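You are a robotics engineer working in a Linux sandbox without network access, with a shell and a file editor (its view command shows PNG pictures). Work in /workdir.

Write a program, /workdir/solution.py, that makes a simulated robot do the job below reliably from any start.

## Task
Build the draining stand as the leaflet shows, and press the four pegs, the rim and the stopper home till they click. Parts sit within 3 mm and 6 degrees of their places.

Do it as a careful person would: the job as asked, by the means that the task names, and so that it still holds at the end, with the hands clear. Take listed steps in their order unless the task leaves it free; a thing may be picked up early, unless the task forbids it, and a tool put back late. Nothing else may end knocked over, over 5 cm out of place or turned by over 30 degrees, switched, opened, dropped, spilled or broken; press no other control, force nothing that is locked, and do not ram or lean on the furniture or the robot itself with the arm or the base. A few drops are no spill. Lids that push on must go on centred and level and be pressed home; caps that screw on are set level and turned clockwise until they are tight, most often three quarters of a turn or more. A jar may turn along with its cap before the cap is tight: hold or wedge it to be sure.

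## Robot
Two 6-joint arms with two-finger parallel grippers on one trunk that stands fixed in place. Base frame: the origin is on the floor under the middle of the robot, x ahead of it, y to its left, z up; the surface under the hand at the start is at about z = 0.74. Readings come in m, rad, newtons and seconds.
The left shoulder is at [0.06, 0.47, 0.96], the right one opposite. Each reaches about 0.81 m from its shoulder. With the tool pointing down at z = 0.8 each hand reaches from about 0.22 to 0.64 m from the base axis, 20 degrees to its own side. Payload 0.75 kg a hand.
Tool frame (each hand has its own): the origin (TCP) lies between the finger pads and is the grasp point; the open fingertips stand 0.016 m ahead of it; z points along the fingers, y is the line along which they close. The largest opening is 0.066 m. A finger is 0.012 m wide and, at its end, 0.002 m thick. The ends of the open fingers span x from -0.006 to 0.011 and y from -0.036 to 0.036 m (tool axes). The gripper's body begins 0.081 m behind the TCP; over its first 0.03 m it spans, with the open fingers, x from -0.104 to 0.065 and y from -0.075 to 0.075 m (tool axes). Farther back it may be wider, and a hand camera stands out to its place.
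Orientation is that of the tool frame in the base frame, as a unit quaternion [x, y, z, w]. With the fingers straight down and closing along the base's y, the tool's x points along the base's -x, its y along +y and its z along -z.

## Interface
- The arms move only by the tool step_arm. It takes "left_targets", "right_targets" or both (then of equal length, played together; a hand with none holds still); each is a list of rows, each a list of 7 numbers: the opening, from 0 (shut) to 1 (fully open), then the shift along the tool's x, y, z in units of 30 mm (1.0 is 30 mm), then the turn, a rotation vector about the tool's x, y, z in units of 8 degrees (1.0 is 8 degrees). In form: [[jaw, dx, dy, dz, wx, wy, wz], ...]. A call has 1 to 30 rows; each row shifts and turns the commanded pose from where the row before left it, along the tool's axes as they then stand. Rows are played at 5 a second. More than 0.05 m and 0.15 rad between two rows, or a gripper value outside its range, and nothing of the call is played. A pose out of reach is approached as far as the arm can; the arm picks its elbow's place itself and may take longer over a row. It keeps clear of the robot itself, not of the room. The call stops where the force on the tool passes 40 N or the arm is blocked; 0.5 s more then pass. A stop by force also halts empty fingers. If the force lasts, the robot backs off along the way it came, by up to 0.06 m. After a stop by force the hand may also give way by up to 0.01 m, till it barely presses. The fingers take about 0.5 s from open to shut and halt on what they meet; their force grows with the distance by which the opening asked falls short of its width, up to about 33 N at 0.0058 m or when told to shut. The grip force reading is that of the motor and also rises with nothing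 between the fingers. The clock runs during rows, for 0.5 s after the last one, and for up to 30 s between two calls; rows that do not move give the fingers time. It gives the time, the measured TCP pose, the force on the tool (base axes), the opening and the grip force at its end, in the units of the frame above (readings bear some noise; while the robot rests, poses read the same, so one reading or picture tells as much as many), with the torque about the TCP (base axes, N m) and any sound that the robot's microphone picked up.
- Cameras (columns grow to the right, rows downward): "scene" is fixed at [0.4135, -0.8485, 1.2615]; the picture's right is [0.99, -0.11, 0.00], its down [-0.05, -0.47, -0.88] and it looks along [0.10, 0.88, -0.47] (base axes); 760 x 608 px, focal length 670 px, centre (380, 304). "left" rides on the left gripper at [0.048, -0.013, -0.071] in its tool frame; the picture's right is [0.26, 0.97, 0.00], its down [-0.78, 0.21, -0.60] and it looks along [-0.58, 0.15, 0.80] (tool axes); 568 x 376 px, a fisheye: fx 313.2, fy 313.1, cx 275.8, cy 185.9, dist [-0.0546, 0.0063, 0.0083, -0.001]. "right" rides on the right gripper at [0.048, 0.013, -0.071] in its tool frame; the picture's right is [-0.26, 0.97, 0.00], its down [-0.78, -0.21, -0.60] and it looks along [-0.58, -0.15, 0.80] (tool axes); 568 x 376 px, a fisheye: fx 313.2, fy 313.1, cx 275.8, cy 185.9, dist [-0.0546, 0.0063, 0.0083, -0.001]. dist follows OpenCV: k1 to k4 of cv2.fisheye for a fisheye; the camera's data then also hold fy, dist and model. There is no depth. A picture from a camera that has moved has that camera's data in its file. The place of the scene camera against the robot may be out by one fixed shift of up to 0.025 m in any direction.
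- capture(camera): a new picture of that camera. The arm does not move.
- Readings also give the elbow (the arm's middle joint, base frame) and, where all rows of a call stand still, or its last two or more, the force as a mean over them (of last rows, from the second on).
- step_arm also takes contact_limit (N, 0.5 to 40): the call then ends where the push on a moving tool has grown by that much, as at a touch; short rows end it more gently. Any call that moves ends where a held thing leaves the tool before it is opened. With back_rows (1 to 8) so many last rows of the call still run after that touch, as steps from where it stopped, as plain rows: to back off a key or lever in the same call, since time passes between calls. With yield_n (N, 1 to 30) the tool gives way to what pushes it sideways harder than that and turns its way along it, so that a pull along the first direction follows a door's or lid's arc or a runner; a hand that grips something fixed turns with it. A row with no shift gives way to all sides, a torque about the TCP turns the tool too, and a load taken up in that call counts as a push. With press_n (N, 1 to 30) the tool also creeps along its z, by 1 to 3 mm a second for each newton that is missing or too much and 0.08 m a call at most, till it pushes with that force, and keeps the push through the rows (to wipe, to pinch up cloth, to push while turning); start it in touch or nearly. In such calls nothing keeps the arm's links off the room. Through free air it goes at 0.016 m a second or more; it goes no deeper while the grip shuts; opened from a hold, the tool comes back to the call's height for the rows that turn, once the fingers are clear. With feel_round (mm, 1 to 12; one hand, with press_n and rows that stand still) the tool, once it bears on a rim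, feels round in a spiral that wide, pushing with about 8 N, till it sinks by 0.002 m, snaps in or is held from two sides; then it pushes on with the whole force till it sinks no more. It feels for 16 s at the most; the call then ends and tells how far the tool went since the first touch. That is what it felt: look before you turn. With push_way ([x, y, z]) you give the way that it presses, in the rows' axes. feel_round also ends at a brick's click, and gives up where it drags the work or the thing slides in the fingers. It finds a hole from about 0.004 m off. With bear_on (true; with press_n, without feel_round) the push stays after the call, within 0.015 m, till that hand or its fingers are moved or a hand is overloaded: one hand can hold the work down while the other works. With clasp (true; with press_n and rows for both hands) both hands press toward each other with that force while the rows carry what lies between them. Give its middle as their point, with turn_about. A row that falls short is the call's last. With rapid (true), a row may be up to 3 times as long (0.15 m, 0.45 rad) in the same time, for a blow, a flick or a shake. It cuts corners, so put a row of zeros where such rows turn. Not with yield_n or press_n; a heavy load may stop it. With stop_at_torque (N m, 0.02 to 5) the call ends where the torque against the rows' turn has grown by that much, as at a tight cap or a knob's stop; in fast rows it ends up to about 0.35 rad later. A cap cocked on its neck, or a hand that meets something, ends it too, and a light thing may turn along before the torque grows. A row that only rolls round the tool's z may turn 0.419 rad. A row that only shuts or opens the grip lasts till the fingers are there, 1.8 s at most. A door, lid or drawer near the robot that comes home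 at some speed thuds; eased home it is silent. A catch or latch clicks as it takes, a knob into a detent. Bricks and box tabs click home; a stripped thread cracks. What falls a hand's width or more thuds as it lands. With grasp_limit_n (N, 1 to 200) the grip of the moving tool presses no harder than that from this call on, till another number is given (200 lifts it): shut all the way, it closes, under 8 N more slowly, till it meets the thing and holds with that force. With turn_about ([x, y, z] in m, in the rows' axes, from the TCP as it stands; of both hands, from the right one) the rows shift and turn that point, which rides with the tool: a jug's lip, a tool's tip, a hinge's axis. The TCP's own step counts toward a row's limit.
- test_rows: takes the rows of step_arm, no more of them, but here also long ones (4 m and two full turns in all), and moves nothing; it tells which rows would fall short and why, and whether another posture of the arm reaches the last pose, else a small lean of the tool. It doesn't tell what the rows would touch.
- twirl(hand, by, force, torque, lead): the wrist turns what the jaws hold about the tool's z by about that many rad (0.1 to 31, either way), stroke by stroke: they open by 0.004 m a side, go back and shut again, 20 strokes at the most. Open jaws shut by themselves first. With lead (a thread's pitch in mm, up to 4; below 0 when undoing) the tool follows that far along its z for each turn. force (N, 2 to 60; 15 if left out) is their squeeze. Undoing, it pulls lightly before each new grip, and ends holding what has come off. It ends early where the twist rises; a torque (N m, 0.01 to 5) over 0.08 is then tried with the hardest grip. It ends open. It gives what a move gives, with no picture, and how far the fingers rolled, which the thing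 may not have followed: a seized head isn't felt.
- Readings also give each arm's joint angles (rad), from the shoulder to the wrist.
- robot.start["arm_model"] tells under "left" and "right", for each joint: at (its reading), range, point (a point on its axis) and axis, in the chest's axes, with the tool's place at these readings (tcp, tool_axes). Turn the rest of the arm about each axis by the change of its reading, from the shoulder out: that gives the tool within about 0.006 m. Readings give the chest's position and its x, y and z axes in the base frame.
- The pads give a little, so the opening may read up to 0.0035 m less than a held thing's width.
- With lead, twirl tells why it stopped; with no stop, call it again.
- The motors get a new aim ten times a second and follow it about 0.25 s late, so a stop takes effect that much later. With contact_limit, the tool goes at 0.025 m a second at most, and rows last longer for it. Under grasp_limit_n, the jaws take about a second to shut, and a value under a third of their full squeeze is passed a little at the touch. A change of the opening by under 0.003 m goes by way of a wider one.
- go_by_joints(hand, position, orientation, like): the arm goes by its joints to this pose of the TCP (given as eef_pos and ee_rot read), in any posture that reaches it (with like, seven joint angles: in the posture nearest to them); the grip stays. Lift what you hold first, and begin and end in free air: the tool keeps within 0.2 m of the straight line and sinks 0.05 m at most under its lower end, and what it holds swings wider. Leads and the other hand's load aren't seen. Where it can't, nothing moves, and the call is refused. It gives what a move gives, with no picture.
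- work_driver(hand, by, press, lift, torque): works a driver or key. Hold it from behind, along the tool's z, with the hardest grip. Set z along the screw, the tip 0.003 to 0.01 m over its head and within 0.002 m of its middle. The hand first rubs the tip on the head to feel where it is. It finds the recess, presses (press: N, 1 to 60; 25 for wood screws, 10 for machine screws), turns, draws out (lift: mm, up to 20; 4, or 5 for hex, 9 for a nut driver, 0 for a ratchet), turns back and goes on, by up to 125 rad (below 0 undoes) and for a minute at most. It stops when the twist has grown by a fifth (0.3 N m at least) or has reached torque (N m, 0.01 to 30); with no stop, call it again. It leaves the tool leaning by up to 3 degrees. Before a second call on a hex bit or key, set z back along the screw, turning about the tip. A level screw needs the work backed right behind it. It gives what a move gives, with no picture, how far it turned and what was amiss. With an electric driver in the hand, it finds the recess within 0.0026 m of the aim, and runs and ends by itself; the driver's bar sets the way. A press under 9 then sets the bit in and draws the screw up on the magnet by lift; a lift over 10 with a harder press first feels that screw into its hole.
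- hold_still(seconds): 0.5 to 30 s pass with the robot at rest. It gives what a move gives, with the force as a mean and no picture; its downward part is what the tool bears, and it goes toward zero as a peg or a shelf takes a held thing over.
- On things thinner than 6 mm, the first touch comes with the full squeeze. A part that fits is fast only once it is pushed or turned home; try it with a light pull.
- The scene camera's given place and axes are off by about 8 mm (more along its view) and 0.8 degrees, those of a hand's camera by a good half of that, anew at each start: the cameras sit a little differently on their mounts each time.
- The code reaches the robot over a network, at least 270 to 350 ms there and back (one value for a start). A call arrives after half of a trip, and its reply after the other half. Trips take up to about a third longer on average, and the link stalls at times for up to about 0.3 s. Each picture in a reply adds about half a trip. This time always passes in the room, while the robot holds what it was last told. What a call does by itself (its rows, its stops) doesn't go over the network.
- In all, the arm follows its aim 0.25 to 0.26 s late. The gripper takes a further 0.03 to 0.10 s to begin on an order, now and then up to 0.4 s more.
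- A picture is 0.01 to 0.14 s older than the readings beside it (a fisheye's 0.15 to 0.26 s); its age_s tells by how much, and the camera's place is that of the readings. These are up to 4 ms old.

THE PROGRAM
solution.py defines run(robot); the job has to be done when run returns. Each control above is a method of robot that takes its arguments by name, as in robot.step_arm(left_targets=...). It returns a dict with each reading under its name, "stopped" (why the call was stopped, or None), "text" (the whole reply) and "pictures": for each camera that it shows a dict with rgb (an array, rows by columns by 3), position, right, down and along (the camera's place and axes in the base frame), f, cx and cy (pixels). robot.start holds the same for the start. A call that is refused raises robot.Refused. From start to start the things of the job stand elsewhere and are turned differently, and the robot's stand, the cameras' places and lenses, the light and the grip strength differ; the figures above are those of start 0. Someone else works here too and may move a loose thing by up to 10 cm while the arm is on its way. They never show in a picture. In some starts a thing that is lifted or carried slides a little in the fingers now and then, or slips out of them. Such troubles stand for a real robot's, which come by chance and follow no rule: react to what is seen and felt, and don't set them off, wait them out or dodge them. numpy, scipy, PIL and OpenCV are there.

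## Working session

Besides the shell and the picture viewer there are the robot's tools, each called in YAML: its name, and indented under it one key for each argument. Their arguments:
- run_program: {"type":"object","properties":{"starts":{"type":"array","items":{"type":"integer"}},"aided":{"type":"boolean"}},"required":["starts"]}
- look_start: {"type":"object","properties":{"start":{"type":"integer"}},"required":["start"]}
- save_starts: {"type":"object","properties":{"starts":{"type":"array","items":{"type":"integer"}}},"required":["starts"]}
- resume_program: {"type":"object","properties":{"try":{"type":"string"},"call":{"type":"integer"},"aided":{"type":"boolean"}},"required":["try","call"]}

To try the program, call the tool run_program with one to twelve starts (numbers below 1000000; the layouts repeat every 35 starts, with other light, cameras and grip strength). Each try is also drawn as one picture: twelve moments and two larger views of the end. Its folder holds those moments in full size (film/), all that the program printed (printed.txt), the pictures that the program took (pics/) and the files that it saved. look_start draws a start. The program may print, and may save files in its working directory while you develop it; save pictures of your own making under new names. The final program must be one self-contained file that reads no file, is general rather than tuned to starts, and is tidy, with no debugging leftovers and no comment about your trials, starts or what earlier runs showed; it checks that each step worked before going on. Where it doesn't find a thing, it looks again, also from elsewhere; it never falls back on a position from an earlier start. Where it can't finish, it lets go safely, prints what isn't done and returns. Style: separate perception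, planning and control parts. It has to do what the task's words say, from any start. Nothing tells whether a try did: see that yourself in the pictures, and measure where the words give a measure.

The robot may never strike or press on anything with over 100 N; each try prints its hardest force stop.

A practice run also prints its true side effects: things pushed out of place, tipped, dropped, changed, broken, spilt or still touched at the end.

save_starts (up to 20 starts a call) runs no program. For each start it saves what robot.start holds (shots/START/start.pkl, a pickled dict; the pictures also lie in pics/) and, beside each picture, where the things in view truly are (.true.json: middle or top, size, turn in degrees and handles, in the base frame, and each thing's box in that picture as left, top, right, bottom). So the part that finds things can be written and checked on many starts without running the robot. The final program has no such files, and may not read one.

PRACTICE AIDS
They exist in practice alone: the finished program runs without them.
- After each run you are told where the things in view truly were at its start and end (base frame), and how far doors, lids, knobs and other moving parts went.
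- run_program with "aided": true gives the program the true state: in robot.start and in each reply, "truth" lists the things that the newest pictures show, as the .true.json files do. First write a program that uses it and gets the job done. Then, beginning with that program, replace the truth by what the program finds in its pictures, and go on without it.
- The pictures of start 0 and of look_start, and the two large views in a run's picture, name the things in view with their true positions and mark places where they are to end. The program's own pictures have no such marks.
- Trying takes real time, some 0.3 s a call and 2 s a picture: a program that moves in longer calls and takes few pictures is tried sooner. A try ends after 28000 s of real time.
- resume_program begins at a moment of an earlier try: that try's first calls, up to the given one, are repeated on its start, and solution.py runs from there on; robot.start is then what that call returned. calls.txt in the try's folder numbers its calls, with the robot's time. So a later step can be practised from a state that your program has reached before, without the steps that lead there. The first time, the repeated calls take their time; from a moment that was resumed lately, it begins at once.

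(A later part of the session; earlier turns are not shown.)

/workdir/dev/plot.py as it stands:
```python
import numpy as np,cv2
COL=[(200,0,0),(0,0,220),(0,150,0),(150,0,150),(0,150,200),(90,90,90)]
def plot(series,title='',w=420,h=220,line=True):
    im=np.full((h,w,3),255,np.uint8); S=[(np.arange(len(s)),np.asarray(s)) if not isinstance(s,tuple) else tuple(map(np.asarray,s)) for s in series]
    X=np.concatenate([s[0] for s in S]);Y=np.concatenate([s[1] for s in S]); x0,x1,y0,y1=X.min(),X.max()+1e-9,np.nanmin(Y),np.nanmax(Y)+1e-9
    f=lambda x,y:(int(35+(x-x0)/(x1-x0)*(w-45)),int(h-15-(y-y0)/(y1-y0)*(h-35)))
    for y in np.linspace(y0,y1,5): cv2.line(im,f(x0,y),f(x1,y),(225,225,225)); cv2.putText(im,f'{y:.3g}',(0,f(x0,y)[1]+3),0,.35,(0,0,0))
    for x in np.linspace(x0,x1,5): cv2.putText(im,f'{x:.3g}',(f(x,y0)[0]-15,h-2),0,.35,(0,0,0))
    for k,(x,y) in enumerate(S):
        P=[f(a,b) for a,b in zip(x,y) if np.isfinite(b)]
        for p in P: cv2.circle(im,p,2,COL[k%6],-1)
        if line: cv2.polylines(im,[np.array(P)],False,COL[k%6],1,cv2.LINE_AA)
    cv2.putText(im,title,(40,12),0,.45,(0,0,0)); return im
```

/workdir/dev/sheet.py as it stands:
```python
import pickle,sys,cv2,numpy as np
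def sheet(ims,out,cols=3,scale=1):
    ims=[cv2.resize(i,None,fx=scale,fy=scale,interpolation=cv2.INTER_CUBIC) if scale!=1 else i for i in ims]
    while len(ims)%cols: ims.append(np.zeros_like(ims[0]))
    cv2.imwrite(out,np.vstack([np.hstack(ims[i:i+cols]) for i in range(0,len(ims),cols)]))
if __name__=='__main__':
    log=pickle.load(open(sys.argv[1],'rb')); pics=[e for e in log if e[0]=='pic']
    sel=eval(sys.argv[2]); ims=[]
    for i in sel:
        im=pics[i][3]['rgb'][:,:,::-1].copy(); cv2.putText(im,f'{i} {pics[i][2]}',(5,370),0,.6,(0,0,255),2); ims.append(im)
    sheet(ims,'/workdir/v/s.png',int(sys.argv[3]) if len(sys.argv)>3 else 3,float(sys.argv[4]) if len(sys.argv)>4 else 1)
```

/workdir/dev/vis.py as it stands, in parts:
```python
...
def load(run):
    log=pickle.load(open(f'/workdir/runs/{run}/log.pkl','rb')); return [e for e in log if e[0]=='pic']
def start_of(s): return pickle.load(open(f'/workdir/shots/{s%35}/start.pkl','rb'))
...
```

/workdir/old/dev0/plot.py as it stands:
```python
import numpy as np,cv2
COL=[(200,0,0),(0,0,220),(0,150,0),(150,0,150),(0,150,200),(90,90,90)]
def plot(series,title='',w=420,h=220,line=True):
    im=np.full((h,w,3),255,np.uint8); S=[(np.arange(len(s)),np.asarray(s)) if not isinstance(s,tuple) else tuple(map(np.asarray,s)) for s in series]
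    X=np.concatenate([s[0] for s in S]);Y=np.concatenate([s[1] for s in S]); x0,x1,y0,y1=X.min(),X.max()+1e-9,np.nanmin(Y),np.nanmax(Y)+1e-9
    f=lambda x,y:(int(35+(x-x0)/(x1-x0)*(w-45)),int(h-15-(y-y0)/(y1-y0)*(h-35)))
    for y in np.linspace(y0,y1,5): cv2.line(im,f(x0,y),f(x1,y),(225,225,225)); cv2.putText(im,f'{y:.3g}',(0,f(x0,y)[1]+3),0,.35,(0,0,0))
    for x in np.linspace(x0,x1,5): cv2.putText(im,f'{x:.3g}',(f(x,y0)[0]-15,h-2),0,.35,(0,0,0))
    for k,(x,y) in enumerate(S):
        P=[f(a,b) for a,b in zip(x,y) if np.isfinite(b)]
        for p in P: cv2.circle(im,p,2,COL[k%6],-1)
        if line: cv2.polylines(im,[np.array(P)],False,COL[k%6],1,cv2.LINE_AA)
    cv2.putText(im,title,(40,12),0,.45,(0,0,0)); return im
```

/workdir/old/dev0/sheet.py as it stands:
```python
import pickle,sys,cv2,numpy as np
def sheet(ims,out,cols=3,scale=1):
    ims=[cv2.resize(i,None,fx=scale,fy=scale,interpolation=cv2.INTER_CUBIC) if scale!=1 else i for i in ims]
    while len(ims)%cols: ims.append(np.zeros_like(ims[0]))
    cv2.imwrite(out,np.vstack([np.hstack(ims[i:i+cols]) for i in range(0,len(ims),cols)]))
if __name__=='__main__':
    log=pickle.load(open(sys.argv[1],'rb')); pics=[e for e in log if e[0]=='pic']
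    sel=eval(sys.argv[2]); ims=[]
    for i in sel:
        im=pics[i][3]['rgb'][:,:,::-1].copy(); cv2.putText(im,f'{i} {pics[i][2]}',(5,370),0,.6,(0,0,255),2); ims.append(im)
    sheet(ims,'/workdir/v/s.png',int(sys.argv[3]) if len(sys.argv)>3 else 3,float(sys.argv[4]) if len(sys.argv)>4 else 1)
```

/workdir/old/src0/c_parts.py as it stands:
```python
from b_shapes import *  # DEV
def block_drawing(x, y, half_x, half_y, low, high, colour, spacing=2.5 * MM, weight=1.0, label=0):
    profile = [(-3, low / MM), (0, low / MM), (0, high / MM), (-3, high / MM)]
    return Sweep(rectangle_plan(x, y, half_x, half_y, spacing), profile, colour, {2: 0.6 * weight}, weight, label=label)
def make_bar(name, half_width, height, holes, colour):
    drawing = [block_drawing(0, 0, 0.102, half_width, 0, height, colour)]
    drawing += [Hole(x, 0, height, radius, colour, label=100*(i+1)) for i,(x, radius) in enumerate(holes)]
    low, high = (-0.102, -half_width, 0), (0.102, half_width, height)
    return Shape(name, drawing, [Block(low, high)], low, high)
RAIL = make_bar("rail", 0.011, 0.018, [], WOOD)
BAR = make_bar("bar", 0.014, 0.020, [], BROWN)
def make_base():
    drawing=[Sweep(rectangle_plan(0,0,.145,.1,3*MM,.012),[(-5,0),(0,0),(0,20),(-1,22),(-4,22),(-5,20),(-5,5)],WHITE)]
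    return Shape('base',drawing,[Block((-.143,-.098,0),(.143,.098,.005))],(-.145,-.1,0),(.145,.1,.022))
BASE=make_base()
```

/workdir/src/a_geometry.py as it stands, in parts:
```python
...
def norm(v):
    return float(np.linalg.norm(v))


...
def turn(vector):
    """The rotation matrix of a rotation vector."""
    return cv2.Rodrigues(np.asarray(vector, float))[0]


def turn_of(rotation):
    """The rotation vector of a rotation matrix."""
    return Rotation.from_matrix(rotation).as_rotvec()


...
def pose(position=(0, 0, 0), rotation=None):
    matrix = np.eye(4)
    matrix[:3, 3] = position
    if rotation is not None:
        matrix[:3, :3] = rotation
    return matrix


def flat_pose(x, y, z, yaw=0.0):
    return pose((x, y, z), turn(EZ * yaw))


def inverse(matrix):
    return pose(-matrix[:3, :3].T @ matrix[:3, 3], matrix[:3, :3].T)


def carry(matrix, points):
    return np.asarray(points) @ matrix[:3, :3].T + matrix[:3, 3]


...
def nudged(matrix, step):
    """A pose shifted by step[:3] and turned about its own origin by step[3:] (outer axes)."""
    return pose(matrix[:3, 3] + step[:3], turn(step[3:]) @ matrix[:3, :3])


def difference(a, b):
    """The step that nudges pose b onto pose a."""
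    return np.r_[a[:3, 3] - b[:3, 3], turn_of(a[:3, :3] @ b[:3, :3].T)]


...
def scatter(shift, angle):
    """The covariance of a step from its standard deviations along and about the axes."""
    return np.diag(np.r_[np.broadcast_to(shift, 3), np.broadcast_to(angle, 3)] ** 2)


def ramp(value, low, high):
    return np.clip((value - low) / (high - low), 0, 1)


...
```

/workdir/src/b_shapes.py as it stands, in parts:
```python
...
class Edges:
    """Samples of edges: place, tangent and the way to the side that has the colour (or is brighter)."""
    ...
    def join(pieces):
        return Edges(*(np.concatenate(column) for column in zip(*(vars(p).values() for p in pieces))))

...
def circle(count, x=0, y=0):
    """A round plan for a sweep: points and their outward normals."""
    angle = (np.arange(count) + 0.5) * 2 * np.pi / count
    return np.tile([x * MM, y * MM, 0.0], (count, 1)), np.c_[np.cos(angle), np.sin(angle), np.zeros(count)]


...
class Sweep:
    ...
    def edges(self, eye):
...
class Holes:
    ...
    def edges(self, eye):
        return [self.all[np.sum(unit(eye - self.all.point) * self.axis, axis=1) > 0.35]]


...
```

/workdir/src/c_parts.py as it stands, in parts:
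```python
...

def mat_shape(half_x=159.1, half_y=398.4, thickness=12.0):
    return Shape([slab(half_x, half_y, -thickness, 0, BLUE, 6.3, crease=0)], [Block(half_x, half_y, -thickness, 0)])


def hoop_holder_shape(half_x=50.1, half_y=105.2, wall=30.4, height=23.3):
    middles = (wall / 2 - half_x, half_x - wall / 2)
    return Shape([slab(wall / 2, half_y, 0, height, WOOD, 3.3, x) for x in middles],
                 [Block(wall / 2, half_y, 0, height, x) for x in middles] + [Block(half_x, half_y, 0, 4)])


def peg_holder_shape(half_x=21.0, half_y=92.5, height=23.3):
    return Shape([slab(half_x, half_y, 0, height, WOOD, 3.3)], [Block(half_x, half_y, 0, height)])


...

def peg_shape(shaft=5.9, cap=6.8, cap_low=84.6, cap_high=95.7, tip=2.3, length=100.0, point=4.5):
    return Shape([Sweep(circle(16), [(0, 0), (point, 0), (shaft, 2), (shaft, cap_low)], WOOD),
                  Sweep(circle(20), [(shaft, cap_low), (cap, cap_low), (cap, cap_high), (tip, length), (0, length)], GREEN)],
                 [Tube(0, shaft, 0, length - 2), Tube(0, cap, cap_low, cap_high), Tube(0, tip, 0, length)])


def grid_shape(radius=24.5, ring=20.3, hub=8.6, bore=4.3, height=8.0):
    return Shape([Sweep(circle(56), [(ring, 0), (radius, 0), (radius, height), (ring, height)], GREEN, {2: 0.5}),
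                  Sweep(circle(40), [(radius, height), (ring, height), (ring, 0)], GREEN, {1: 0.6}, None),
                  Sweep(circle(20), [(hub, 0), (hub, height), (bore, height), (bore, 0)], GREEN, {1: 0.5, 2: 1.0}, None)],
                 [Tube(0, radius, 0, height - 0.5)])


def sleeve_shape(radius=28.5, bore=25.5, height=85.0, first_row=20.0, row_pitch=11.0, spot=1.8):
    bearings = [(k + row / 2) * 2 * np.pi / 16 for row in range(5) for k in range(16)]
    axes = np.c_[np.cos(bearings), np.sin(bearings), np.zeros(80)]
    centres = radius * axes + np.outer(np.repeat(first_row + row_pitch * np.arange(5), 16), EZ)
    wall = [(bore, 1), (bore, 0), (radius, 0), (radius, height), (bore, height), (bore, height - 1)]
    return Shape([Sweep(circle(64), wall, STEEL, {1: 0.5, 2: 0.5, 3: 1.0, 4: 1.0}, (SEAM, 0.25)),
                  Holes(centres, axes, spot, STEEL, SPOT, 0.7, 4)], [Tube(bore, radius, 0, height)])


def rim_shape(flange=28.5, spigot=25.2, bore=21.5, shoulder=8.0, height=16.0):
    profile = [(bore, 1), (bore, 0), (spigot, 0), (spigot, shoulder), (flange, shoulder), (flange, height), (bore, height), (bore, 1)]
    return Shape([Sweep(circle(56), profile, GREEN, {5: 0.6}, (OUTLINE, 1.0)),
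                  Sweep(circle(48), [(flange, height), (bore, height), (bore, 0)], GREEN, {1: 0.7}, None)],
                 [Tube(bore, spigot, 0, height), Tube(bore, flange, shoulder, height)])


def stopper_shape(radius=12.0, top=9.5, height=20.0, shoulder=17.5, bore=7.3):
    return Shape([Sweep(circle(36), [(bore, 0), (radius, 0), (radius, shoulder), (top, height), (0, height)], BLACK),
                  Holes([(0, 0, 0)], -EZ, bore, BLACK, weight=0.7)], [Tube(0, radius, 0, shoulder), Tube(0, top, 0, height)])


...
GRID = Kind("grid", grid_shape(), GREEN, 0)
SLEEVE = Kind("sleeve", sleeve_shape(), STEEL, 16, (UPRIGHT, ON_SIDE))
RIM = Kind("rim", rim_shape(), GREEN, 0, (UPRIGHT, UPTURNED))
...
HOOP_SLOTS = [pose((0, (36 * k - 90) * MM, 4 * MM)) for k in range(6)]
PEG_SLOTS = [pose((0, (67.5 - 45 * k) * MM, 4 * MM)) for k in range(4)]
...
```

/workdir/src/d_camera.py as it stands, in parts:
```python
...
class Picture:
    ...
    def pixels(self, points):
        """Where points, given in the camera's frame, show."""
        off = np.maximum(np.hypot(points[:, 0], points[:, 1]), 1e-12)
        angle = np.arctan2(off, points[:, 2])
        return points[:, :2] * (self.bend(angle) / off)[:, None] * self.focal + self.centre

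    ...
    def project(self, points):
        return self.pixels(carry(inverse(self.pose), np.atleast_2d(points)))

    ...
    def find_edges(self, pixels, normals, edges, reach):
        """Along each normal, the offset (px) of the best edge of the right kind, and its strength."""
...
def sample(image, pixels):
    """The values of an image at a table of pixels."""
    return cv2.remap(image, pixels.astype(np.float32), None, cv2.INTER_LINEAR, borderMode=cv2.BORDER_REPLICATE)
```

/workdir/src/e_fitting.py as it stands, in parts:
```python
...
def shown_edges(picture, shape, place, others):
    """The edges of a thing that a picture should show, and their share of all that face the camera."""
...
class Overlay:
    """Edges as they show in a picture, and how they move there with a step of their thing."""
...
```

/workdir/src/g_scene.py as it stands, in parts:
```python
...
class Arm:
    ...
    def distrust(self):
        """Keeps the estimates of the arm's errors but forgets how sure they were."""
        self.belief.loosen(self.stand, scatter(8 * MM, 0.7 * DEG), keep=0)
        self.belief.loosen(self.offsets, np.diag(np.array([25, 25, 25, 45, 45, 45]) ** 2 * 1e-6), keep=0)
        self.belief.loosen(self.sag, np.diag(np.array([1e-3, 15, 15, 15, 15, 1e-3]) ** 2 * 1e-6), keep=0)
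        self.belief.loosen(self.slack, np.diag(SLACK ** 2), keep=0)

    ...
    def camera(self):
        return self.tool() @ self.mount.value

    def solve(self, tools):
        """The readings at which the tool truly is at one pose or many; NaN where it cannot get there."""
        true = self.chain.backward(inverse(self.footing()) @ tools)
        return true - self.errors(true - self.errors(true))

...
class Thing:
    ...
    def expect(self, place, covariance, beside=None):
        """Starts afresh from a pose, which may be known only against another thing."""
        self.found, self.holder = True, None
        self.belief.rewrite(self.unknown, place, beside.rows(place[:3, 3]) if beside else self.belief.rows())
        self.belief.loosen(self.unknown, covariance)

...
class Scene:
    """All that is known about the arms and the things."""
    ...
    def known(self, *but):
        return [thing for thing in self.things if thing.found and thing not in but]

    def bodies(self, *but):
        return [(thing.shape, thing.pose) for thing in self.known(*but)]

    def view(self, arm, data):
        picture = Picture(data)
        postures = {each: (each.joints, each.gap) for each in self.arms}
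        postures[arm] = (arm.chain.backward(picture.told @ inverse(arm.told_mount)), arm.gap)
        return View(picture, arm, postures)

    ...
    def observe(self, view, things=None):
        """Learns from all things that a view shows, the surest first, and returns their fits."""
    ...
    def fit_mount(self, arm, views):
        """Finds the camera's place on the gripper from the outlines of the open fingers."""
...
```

View /workdir/v/s.png

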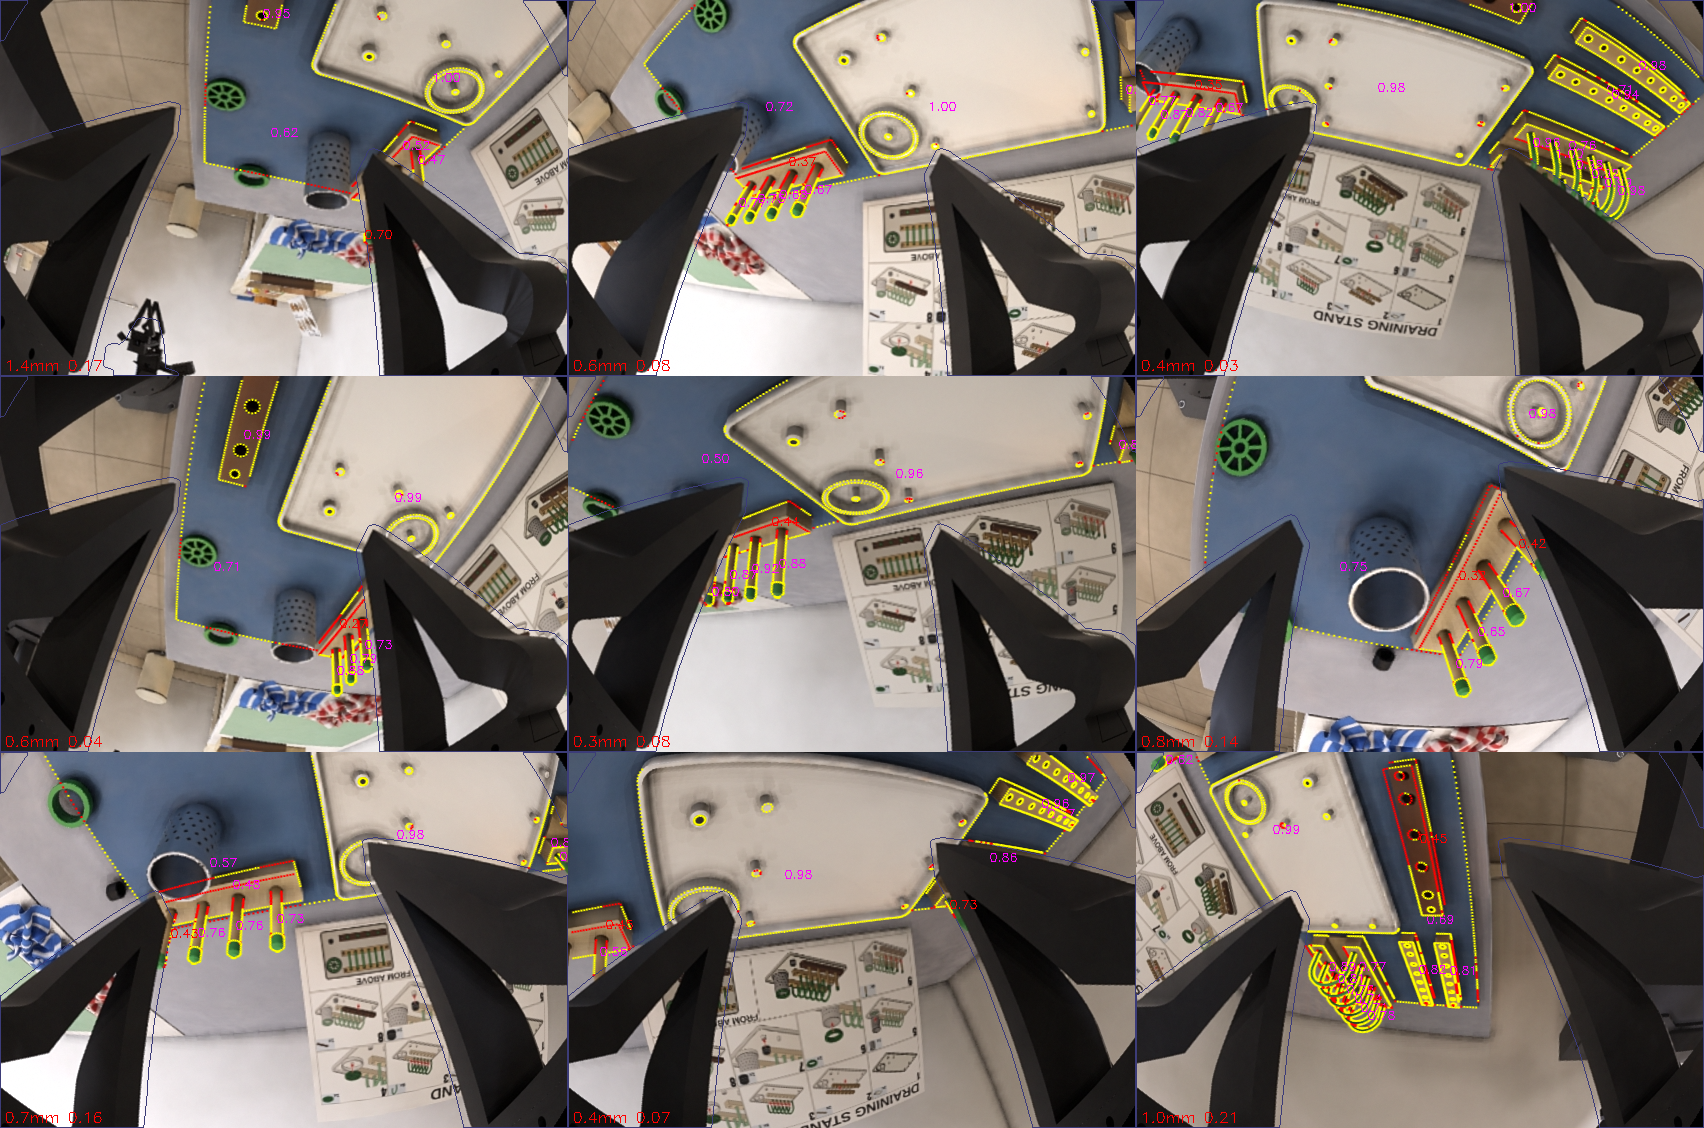

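```bash
cd /workdir/dev && cat > ba.py <<'E'
from vis import *
import inspect
from scipy.spatial import cKDTree
def tune(builder,obs,free,reaches=(6,4,3,2,2,2),fixed={},slack=scatter(.0005,.003),posesig=scatter(.005,.05),show=None,kind=None,verbose=True):
    """obs: list of (picture, pose or group id, others); poses: per group. obs=(picture,camera pose,group,others)"""
    obs,poses=obs; par={k:v.default for k,v in inspect.signature(builder).parameters.items()}; par.update(fixed); n=len(free); G=len(poses); poses=list(poses); P0=list(poses); sl=[np.zeros(6) for _ in obs]
    for reach in reaches:
        sh=builder(**par); sh2=[builder(**dict(par,**{k:par[k]+.003})) for k in free]
        N=n+1+6*G; H=np.zeros((N,N)); g=np.zeros(N); back=[]; ag=[]; fits=[]
        for i,(p,cam,grp,others) in enumerate(obs):
            p.pose=cam; T=nudged(poses[grp],sl[i]); e,_=shown_edges(p,sh,T,others)
            if len(e)<10: back.append(None); continue
            o=Overlay(p,e,T); r,s=p.find_edges(o.pixels,o.normals,e,reach); w=s*e.weight/(1+(r/max(.6,reach/2.5))**2)**2
            J=np.zeros((len(e),N+6)); eye=carry(inverse(T),cam[:3,3])
            for c,s2 in enumerate(sh2):
                e2=Edges.join([x for el in s2.drawing for x in el.edges(eye)]); d,ix=cKDTree(e2.point).query(e.point)
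                J[:,c]=np.where(d<2e-5,np.sum(((e2.point[ix]-e.point)@T[:3,:3].T)*o.slope[:,:3],1)/.003,0)
            J[:,n]=e.kind==OUTLINE; J[:,n+1+6*grp:n+7+6*grp]=o.slope; J[:,N:]=o.slope
            A=J.T@(J*w[:,None]); b=J.T@(w*r); K=np.linalg.inv(slack)*.25; b[N:]-=K@sl[i]; C=np.linalg.inv(A[N:,N:]+K)
            H+=A[:N,:N]-A[:N,N:]@C@A[N:,:N]; g+=b[:N]-A[:N,N:]@C@b[N:]; back.append((C,A[N:,:N],b[N:]))
            hits=e.weight*ramp(s,.1,.5)*(np.abs(r)<1.1); ag.append((hits.sum(),e.weight.sum())); fits.append((p,Fit(T,0,0,hits.sum()/e.weight.sum(),1,hits.sum(),0,o,hits)))
        R=np.diag(np.r_[[.3]*n,30,np.tile(.25/np.diag(posesig),G)]); g[n+1:]-=R[n+1:,n+1:]@np.concatenate([difference(a,b) for a,b in zip(poses,P0)])
        x=np.linalg.solve(H+R,g); sd=.5*np.sqrt(np.diag(np.linalg.inv(H+R)))
        for c,k in enumerate(free): par[k]=round(par[k]+float(x[c]),3)
        poses=[nudged(T,x[n+1+6*k:n+7+6*k]) for k,T in enumerate(poses)]
        for i,bk in enumerate(back):
            if bk: sl[i]=sl[i]+bk[0]@(bk[2]-bk[1]@x)
    if verbose: print(builder.__name__,len(ag),'views agree %.2f'%(np.sum(ag,0)[0]/np.sum(ag,0)[1]),'bias %.2f'%x[n],{k:f'{par[k]:.2f}~{sd[c]:.2f}' for c,k in enumerate(free)},poses[0][:3,3]*1e3,poses[0][:3,2])
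    return par,poses,fits
def crops(fits,count=6,size=300):
    out=[]
    for p,f in sorted(fits,key=lambda a:-np.ptp(a[1].overlay.pixels,axis=0).prod())[:count]:
        c=(f.overlay.pixels.min(0)+f.overlay.pixels.max(0))/2; r=np.ptp(f.overlay.pixels,axis=0).max()*.6+5; k=size/2/r
        im=cv2.warpAffine(np.ascontiguousarray(p.rgb[:,:,::-1]),np.array([[k,0,size/2-k*c[0]],[0,k,size/2-k*c[1]]]),(size,size),flags=cv2.INTER_CUBIC); im=(255*(im/255)**.75).astype(np.uint8)
        for u,h in zip(f.overlay.pixels,f.hits): cv2.circle(im,tuple(np.rint(((u-c)*k+size/2)*8).astype(int)),7,(0,255,255) if h>.05 else (0,0,255),-1,cv2.LINE_AA,3)
        out.append(im)
    return out+[np.zeros((size,size,3),np.uint8)]*(count-len(out))
E
cat > t2.py <<'E'
from ba import *
dx,dy=.05,.1
st=start_of(15); S=Scene(st); V=[]
for e in load('006_start15')[::2]+load('007_start15'):
    if e[2][0]=='r':
        a=S.left if e[1]=='left' else S.right; o=S.right if a is S.left else S.left
        o.joints=o.solve(pose((.3,.5*o.side,1.05),np.diag([-1.,1,-1]))); V.append(S.view(a,e[3]))
for a in S.arms: S.fit_mount(a,[x for x in V if x.arm is a][:10])
flat=scatter((.003,.003,.0001),(.001,.001,.01))
o=lambda x,y,z=.752,yaw=0: flat_pose(x+dx,y+dy,z,yaw*DEG)
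S.base.expect(o(.525,.015,yaw=-90),flat*1e-4); S.mat.expect(o(.4793,.0152),flat); S.hoop_holder.expect(o(.55,.295),flat); S.peg_holder.expect(o(.585,-.2645),flat)
for t,x in zip(S.rails,(.365,.42)): t.expect(o(x,.28,yaw=90),flat)
for t,k in zip(S.hoops,HOOP_SLOTS): t.expect(S.hoop_holder.pose@k,scatter(.0005,.02))
for t,k in zip(S.pegs,PEG_SLOTS): t.expect(S.peg_holder.pose@k,scatter(.0005,(.02,.02,.001)))
S.grid.expect(pose((.395,-.105,.752)),scatter(.001,(.01,.01,.001))); S.rim.expect(pose((.451,-.279,.752)),scatter((.002,.002,.0002),(.01,.01,.001)))
S.sleeve.expect(flat_pose(.54,-.161,.752,-11*DEG),scatter(.001,.003)); S.stopper.expect(pose((.594,-.298,.752),turn(EX*np.pi/2)),scatter(.003,(.01,.001,.2)))
cams=[]
for it in range(2):
    for a in S.arms: a.distrust()
    cams=[]
    for v in V: S.observe(v,[t for t in S.known() if t not in(S.peg_holder,S.sleeve,S.stopper,S.rim) or it and t is S.rim]); cams.append(v.arm.camera())
def ob(*ts,near=.35): return [(v.picture,c,k,S.bodies(t)) for k,t in enumerate(ts) for v,c in zip(V,cams) if norm(c[:3,3]-t.middle)<near],[t.pose for t in ts]
ims=[]; R=(10,8,6,4,3,2,2,2)
ims+=crops(tune(peg_holder_shape,ob(S.peg_holder),['half_x','half_y','height'],R,posesig=scatter((.003,.003,1e-5),1e-3))[2])
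ims+=crops(tune(grid_shape,ob(S.grid),['radius','ring','hub','bore','height'],R)[2])
ims+=crops(tune(rim_shape,ob(S.rim),['flange','spigot','bore','shoulder','height'],R)[2])
ims+=crops(tune(stopper_shape,ob(S.stopper),['radius','top','height','shoulder','bore'],R,posesig=scatter(.005,(.01,.001,.3)))[2])
ims+=crops(tune(sleeve_shape,ob(S.sleeve),['radius','bore'],(4,3,2),posesig=scatter(.001,.002))[2])
tune(mat_shape,ob(S.mat,near=1),['half_x','half_y'],(4,3,2),posesig=scatter((.003,.003,1e-5),1e-3))
tune(hoop_holder_shape,ob(S.hoop_holder),['half_x','half_y','wall','height'],(4,3,2),posesig=scatter((.003,.003,1e-5),1e-3))
tune(hoop_shape,ob(*S.hoops),['half','wire','top'],(3,2,2),posesig=scatter((.003,.003,1e-5),2e-2))
tune(peg_shape,ob(*S.pegs),['shaft','cap','cap_low','cap_high','tip','length'],(3,2,2),posesig=scatter((.003,.003,1e-5),2e-2))
sheet(ims,'/workdir/v/s.png',6)
pickle.dump([(v.picture.data,c) for v,c in zip(V,cams)],open('cams15.pkl','wb'))
E
python3 t2.py
```

```text
peg_holder_shape 23 views agree 0.65 bias -0.09 {'half_x': '25.05~0.06', 'half_y': '95.11~0.10', 'height': '21.17~0.11'} [ 635.24 -164.9   752.  ] [0. 0. 1.]
grid_shape 17 views agree 0.84 bias -0.11 {'radius': '24.32~0.05', 'ring': '19.94~0.03', 'hub': '8.78~0.04', 'bore': '4.65~0.03', 'height': '7.43~0.10'} [ 395.49 -105.19  751.41] [0. 0. 1.]
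rim_shape 11 views agree 0.89 bias 0.03 {'flange': '28.73~0.05', 'spigot': '24.78~0.09', 'bore': '21.99~0.04', 'shoulder': '7.01~0.10', 'height': '15.20~0.08'} [ 451.74 -279.02  750.88] [0. 0. 1.]
stopper_shape 18 views agree 0.95 bias -0.08 {'radius': '11.95~0.06', 'top': '9.65~0.17', 'height': '19.91~0.12', 'shoulder': '17.60~0.15', 'bore': '11.60~0.21'} [ 595.05 -298.27  749.87] [ 0. -1.  0.]
sleeve_shape 26 views agree 0.67 bias 0.00 {'radius': '28.25~0.03', 'bore': '25.25~0.03'} [ 540.95 -161.03  750.61] [-0.  0.  1.]
mat_shape 54 views agree 0.77 bias -0.10 {'half_x': '158.59~0.13', 'half_y': '397.94~0.34'} [530.32 114.06 751.32] [ 0.01 -0.    1.  ]Traceback (most recent call last):
  File "/workdir/dev/t2.py", line 30, in <module>
    tune(hoop_holder_shape,ob(S.hoop_holder),['half_x','half_y','wall','height'],(4,3,2),posesig=scatter((.003,.003,1e-5),1e-3))
    ~~~~^^^^^^^^^^^^^^^^^^^^^^^^^^^^^^^^^^^^^^^^^^^^^^^^^^^^^^^^^^^^^^^^^^^^^^^^^^^^^^^^^^^^^^^^^^^^^^^^^^^^^^^^^^^^^^^^^^^^^^^^
  File "/workdir/dev/ba.py", line 28, in tune
    if verbose: print(builder.__name__,len(ag),'views agree %.2f'%(np.sum(ag,0)[0]/np.sum(ag,0)[1]),'bias %.2f'%x[n],{k:f'{par[k]:.2f}~{sd[c]:.2f}' for c,k in enumerate(free)},poses[0][:3,3]*1e3,poses[0][:3,2])
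                                                                   ~~~~~~~~~~~~^^^
IndexError: invalid index to scalar variable.
```

View /workdir/v/s.png

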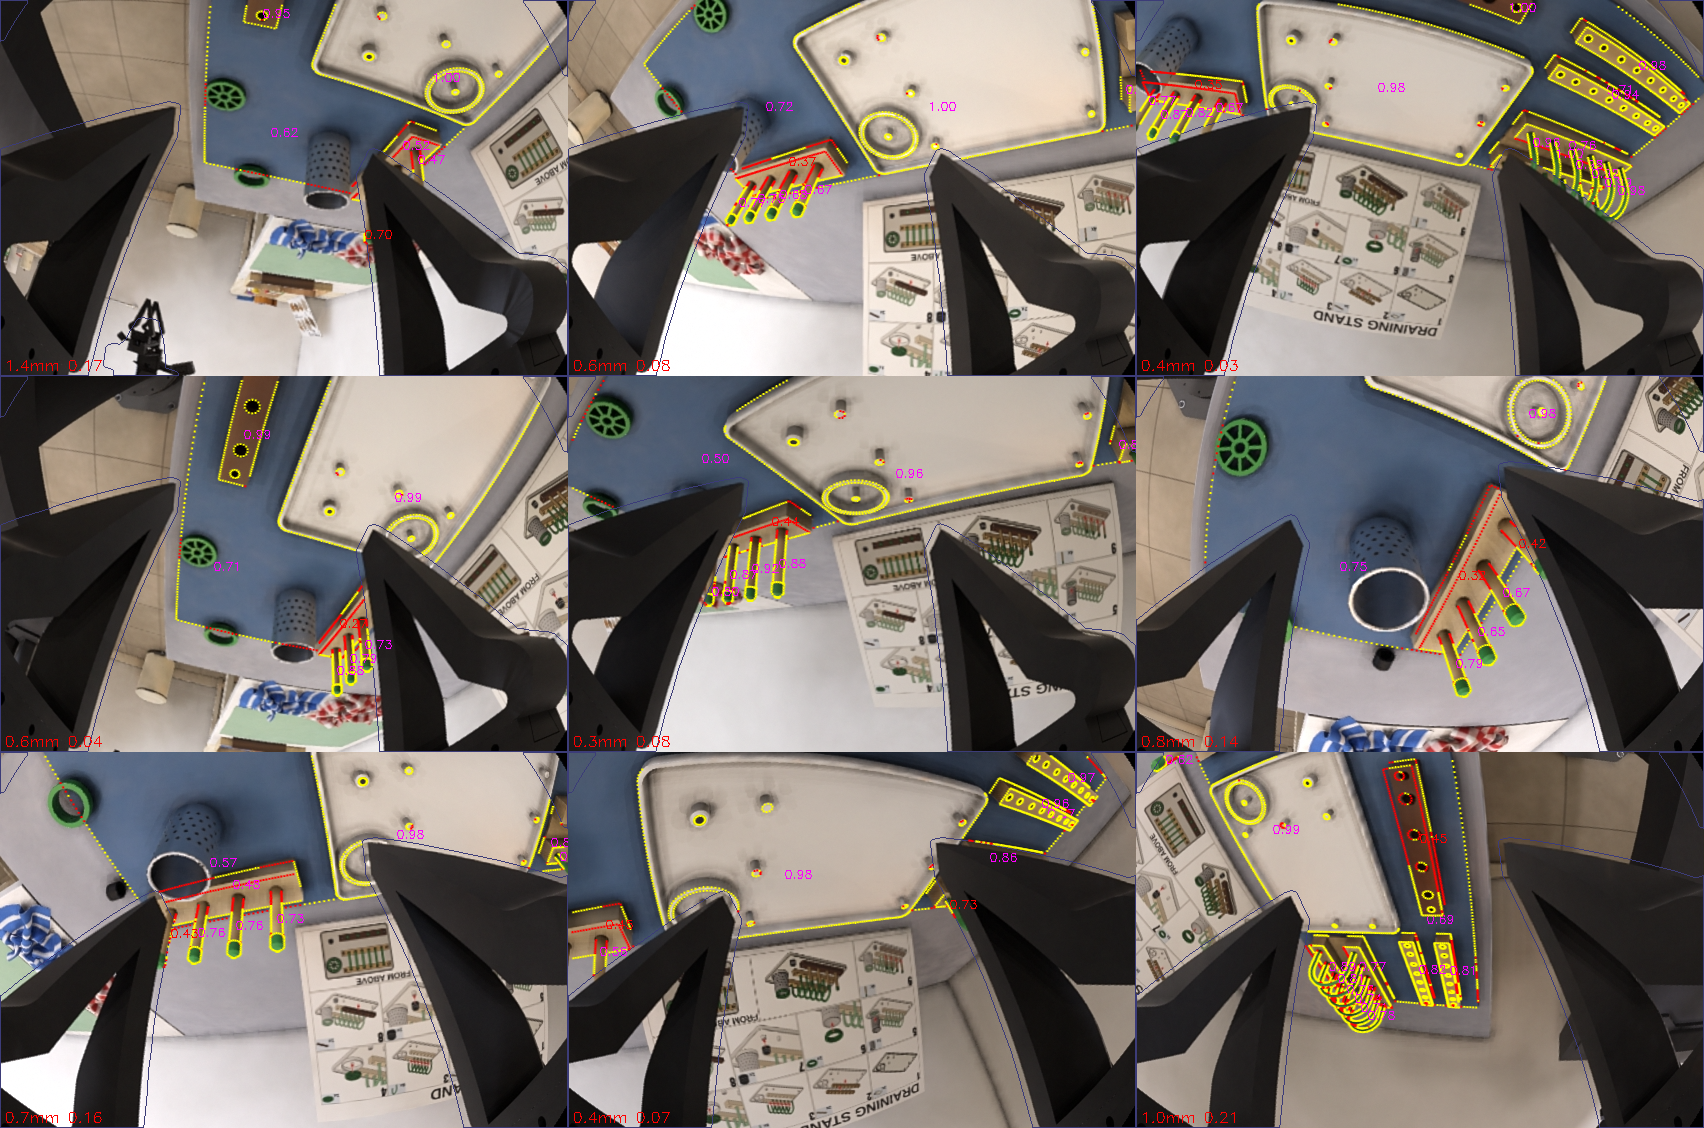

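```bash
cd /workdir/dev && sed -i 's/ob(S.hoop_holder)/ob(S.hoop_holder,near=.5)/; s/ob(\*S.hoops)/ob(*S.hoops,near=.45)/' t2.py && python3 - <<'E'
s=open('t2.py').read()
s=s.replace("sheet(ims,'/workdir/v/s.png',6)","""
U=[]
for k in(-3,-4,-2,-8,-12,-6):
    p=V[k].picture; p.pose=cams[k]; A,Z=np.meshgrid(np.linspace(0,2*np.pi,600),np.linspace(.085,0,300)); X=carry(flat_pose(.541,-.161,.7506,-11*DEG),np.c_[.0283*np.cos(A.ravel()),.0283*np.sin(A.ravel()),Z.ravel()])
    im=sample(np.ascontiguousarray(p.rgb[:,:,::-1]),p.project(X).reshape(300,600,2)); n=(X-[.541,-.161,0])*[1,1,0]; im[(np.sum(n*(p.pose[:3,3]-X),1)<0).reshape(300,600)]=0
    for z in range(10,85,10): cv2.line(im,(0,int(300-z/85*300)),(25,int(300-z/85*300)),(0,0,255))
    U+=[im[:,:300],im[:,300:]]
sheet(ims[:6]+ims[6:9]+ims[12:15]+ims[18:21]+ims[24:27]+U,'/workdir/v/s.png',6)""")
open('t2.py','w').write(s)
E
python3 t2.py | tail -3
```

```text
hoop_holder_shape 8 views agree 0.75 bias -0.07 {'half_x': '49.93~0.18', 'half_y': '106.81~0.41', 'wall': '30.43~0.30', 'height': '21.53~0.19'} [601.93 397.51 751.76] [-0. -0.  1.]
hoop_shape 13 views agree 0.88 bias 0.02 {'half': '35.15~0.15', 'wire': '3.73~0.12', 'top': '89.67~0.32'} [599.58 305.03 755.19] [0.02 0.01 1.  ]
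peg_shape 61 views agree 0.77 bias -0.17 {'shaft': '6.04~0.04', 'cap': '6.92~0.04', 'cap_low': '84.61~0.11', 'cap_high': '95.98~0.12', 'tip': '3.90~0.11', 'length': '99.30~0.12'} [635.31 -97.31 755.58] [0. 0. 1.]
```

View /workdir/v/s.png

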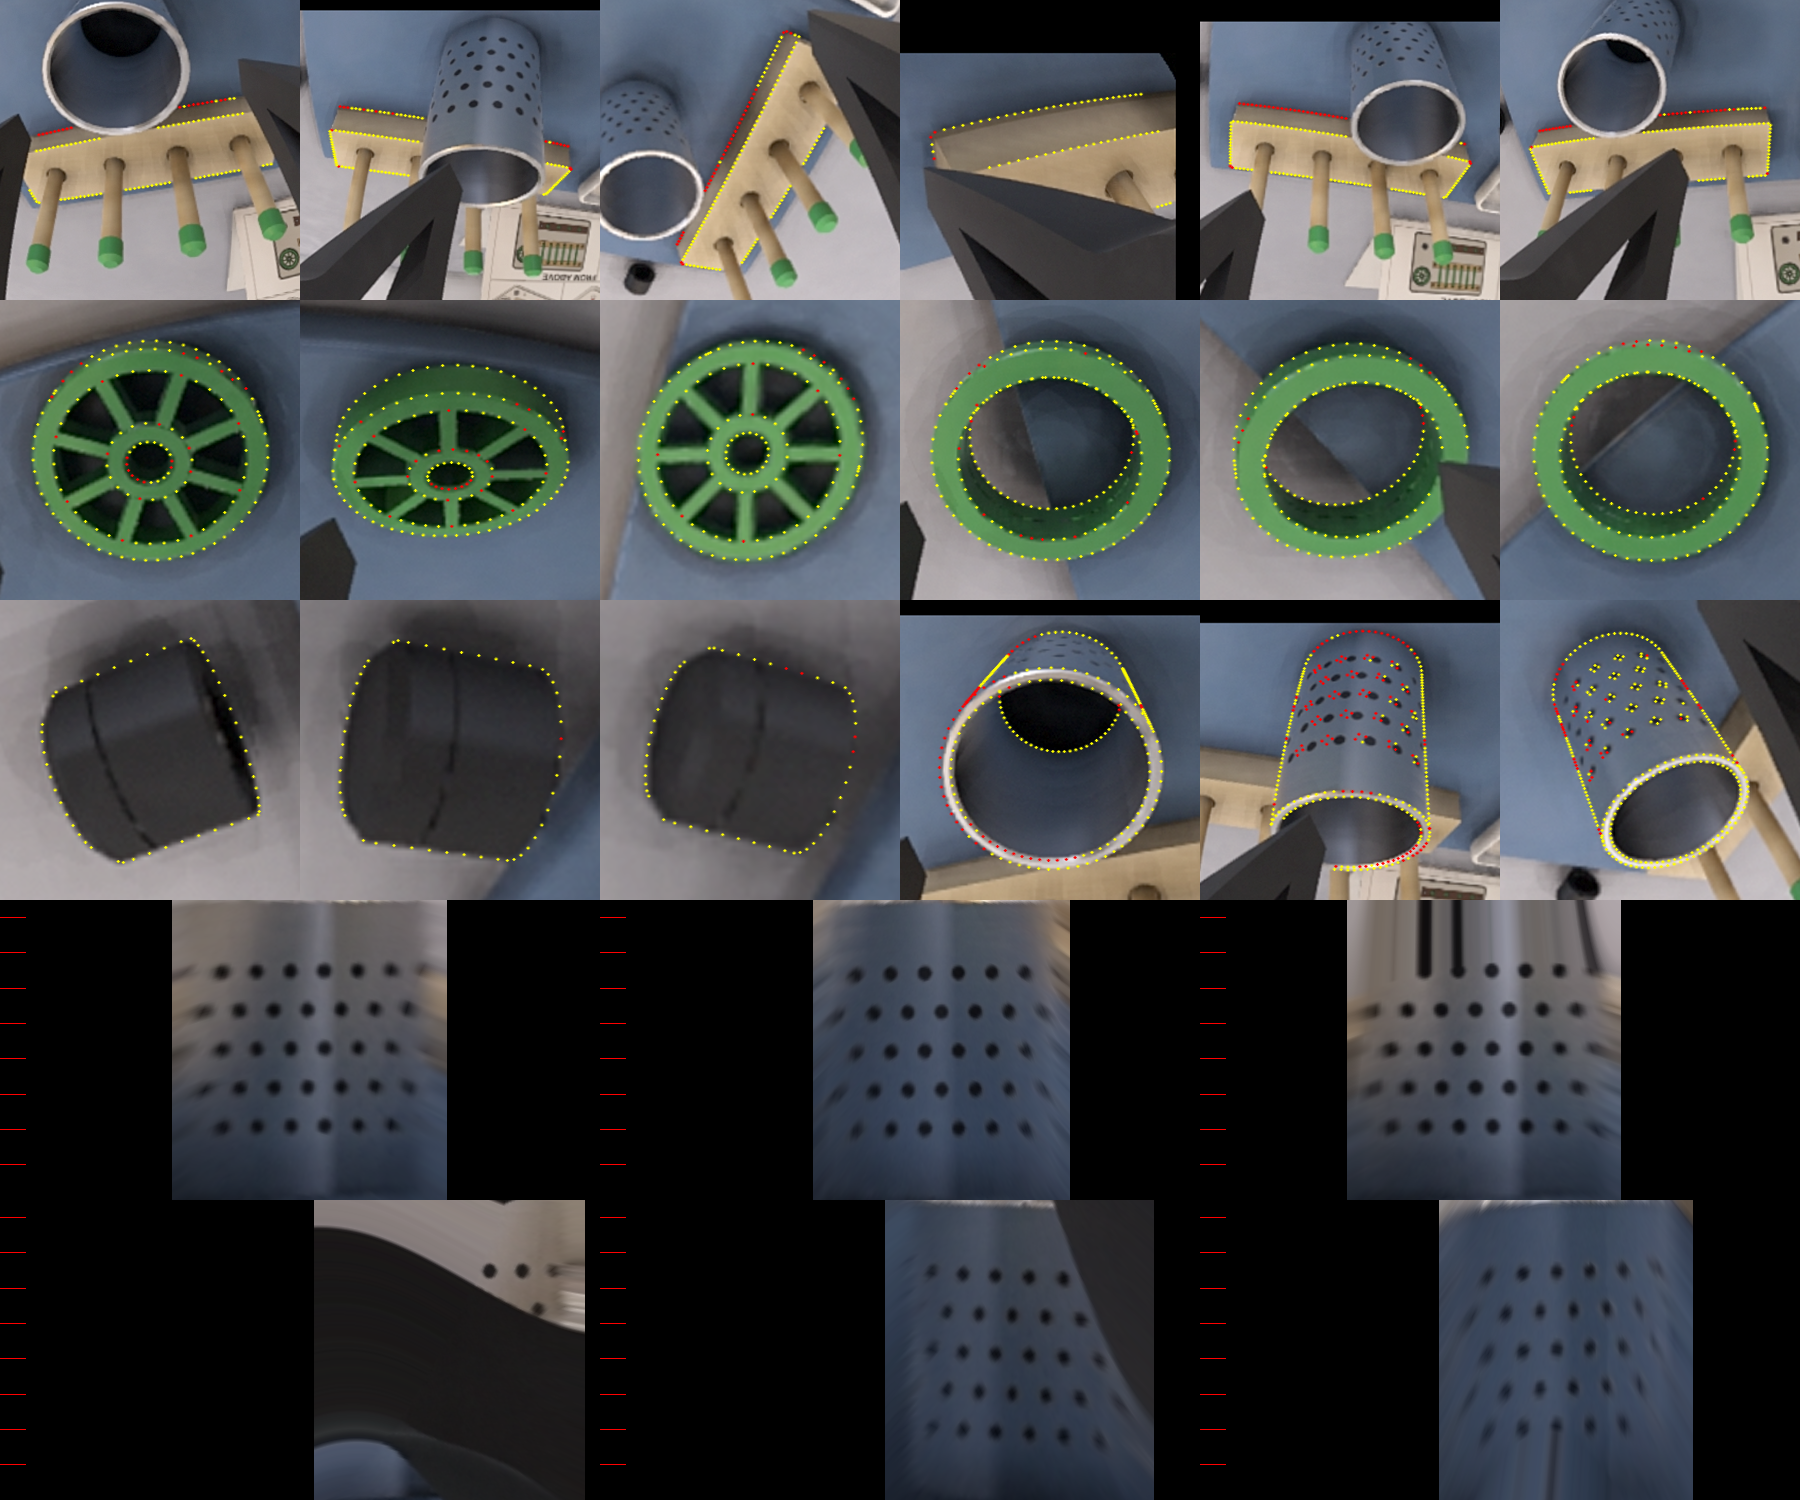

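```bash
cd /workdir && python3 - <<'E'
s=open('src/c_parts.py').read()
for a,b in [("half_x=159.1, half_y=398.4","half_x=158.8, half_y=398.0"),("half_x=50.1, half_y=105.2, wall=30.4, height=23.3","half_x=50.0, half_y=105.0, wall=30.0, height=22.0"),
("half_x=21.0, half_y=92.5, height=23.3","half_x=25.0, half_y=95.0, height=22.0"),
("shaft=5.9, cap=6.8, cap_low=84.6, cap_high=95.7, tip=2.3, length=100.0","shaft=6.0, cap=6.9, cap_low=85.0, cap_high=96.5, tip=3.9, length=100.0"),
("ring=20.3, hub=8.6, bore=4.3","ring=20.0, hub=8.8, bore=4.6"),("first_row=20.0, row_pitch=11.0, spot=1.8","first_row=20.5, row_pitch=11.0, spot=2.0"),
("2 * np.pi / 16 for row in range(5) for k in range(16)","2 * np.pi / 18 for row in range(5) for k in range(18)"),("np.zeros(80)","np.zeros(90)"),("np.arange(5), 16)","np.arange(5), 18)"),("STEEL, 16,","STEEL, 18,"),
("flange=28.5, spigot=25.2, bore=21.5","flange=28.8, spigot=25.0, bore=22.0"),("top=9.5, height=20.0, shoulder=17.5","top=9.6, height=20.0, shoulder=17.6")]:
    assert a in s,a; s=s.replace(a,b)
open('src/c_parts.py','w').write(s)
E
cd dev && cat > t2.py <<'E'
from ba import *
dx,dy=.05,.1
st=start_of(15); S=Scene(st); V=[]
for e in load('006_start15')+load('007_start15'):
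    if e[2][0]=='r':
        a=S.left if e[1]=='left' else S.right; o=S.right if a is S.left else S.left
        o.joints=o.solve(pose((.3,.5*o.side,1.05),np.diag([-1.,1,-1]))); V.append(S.view(a,e[3]))
for a in S.arms: S.fit_mount(a,[x for x in V if x.arm is a][:10])
flat=scatter((.003,.003,.00001),(.0001,.0001,.01)); ex=scatter(1e-5,1e-5)
o=lambda x,y,z=.752,yaw=0: flat_pose(x+dx,y+dy,z,yaw*DEG)
S.base.expect(o(.525,.015,yaw=-90),scatter(.002,.002)); S.mat.expect(o(.4793,.0152),flat); S.hoop_holder.expect(o(.55,.295),ex); S.peg_holder.expect(o(.585,-.2645),ex)
for t,x in zip(S.rails,(.365,.42)): t.expect(o(x,.28,yaw=90),ex)
for t,k in zip(S.hoops,HOOP_SLOTS): t.expect(S.hoop_holder.pose@k,scatter(.0003,.02))
for t,k in zip(S.pegs,PEG_SLOTS): t.expect(S.peg_holder.pose@k,scatter(.0003,(.02,.02,.001)))
S.grid.expect(pose((.395,-.105,.752)),scatter(.0003,1e-4)); S.rim.expect(pose((.451,-.279,.752)),scatter((.001,.001,.0002),(.01,.01,.001)))
S.sleeve.expect(flat_pose(.54,-.161,.752,-11*DEG),scatter(.0003,(.0001,.0001,.1))); S.stopper.expect(pose((.594,-.298,.752),turn(EX*np.pi/2)),scatter(.002,(.01,.001,.1)))
for it in range(2):
    for a in S.arms: a.distrust()
    cams=[]
    for v in V: S.observe(v); cams.append(v.arm.camera())
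for t in(S.base,S.mat,S.sleeve,S.rim,S.stopper): print(t.kind.name,t.pose[:3,3]*1e3,turn_of(t.pose[:3,:3])/DEG)
def ob(*ts,near=.35): return [(v.picture,c,k,S.bodies(t)) for k,t in enumerate(ts) for v,c in zip(V,cams) if norm(c[:3,3]-t.middle)<near],[t.pose for t in ts]
R=(3,2,2,2)
O=ob(S.base); O=(O[0],[o(.525,.015,yaw=-90)])
f=tune(base_shape,O,[k for k in inspect.signature(base_shape).parameters if k!='floor'],R,posesig=ex)[2]
tune(rail_shape,ob(*S.rails),['half_y','height','hole','end_hole','sunk'],R,posesig=ex)
tune(rim_shape,ob(S.rim),['flange','spigot','bore','shoulder','height'],R,posesig=scatter((.001,.001,1e-5),1e-3))
tune(sleeve_shape,ob(S.sleeve),['radius','bore','height','first_row','row_pitch','spot'],R,posesig=scatter((.001,.001,1e-5),(.001,.001,.1)))
tune(mat_shape,ob(S.mat,near=1),['half_x','half_y'],R,posesig=scatter((.003,.003,1e-5),1e-3))
sheet(crops(f,3,620),'/workdir/v/s.png',3)
pickle.dump([(v.picture.data,c) for v,c in zip(V,cams)],open('cams15.pkl','wb'))
E
python3 t2.py
```

```text
base [574.54 114.97 752.83] [ -0.15  -0.04 -89.97]
mat [529.84 113.9  752.  ] [-0.    0.02  0.01]
sleeve [ 540.6  -161.06  751.57] [ -0.     0.   -15.44]
rim [ 451.47 -279.79  752.09] [-0.59  0.09  0.  ]
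stopper [ 593.68 -298.92  751.86] [90.31  3.01  3.02]
base_shape 46 views agree 0.58 bias 0.07 {'half_x': '145.57~0.09', 'half_y': '100.14~0.09', 'corner': '12.95~0.16', 'wall': '17.46~0.12', 'undercut': '4.18~0.36', 'row_x': '-33.73~0.08', 'rail_y': '36.44~0.13', 'bar_y': '-62.53~0.14', 'stud': '3.57~0.05', 'stud_top': '19.54~0.14', 'cup_x': '104.14~0.07', 'cup_y': '44.99~0.10', 'cup': '32.65~0.05', 'cup_bore': '28.49~0.05', 'cup_top': '19.42~0.13', 'spout_x': '104.13~0.07', 'spout_y': '-54.67~0.09', 'spout_bore': '3.95~0.03', 'spout_top': '19.35~0.15'} [575. 115. 752.] [0. 0. 1.]
rail_shape 17 views agree 0.85 bias -0.13 {'half_y': '11.21~0.03', 'height': '17.07~0.16', 'hole': '4.52~0.02', 'end_hole': '4.51~0.03', 'sunk': '0.70~0.09'} [415. 380. 752.] [-0.  0.  1.]
rim_shape 16 views agree 0.02 bias 0.01 {'flange': '28.55~0.48', 'spigot': '25.52~0.56', 'bore': '21.75~0.49', 'shoulder': '7.12~0.58', 'height': '16.06~0.43'} [ 451.16 -280.22  752.09] [0.   0.01 1.  ]
sleeve_shape 38 views agree 0.17 bias 0.00 {'radius': '28.49~0.04', 'bore': '25.07~0.07', 'height': '84.96~0.12', 'first_row': '20.73~0.15', 'row_pitch': '11.01~0.03', 'spot': '1.89~0.03'} [ 540.49 -160.99  751.57] [0. 0. 1.]
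mat_shape 86 views agree 0.43 bias -0.05 {'half_x': '158.16~0.15', 'half_y': '397.87~0.28'} [529.42 114.84 752.  ] [0. 0. 1.]
```

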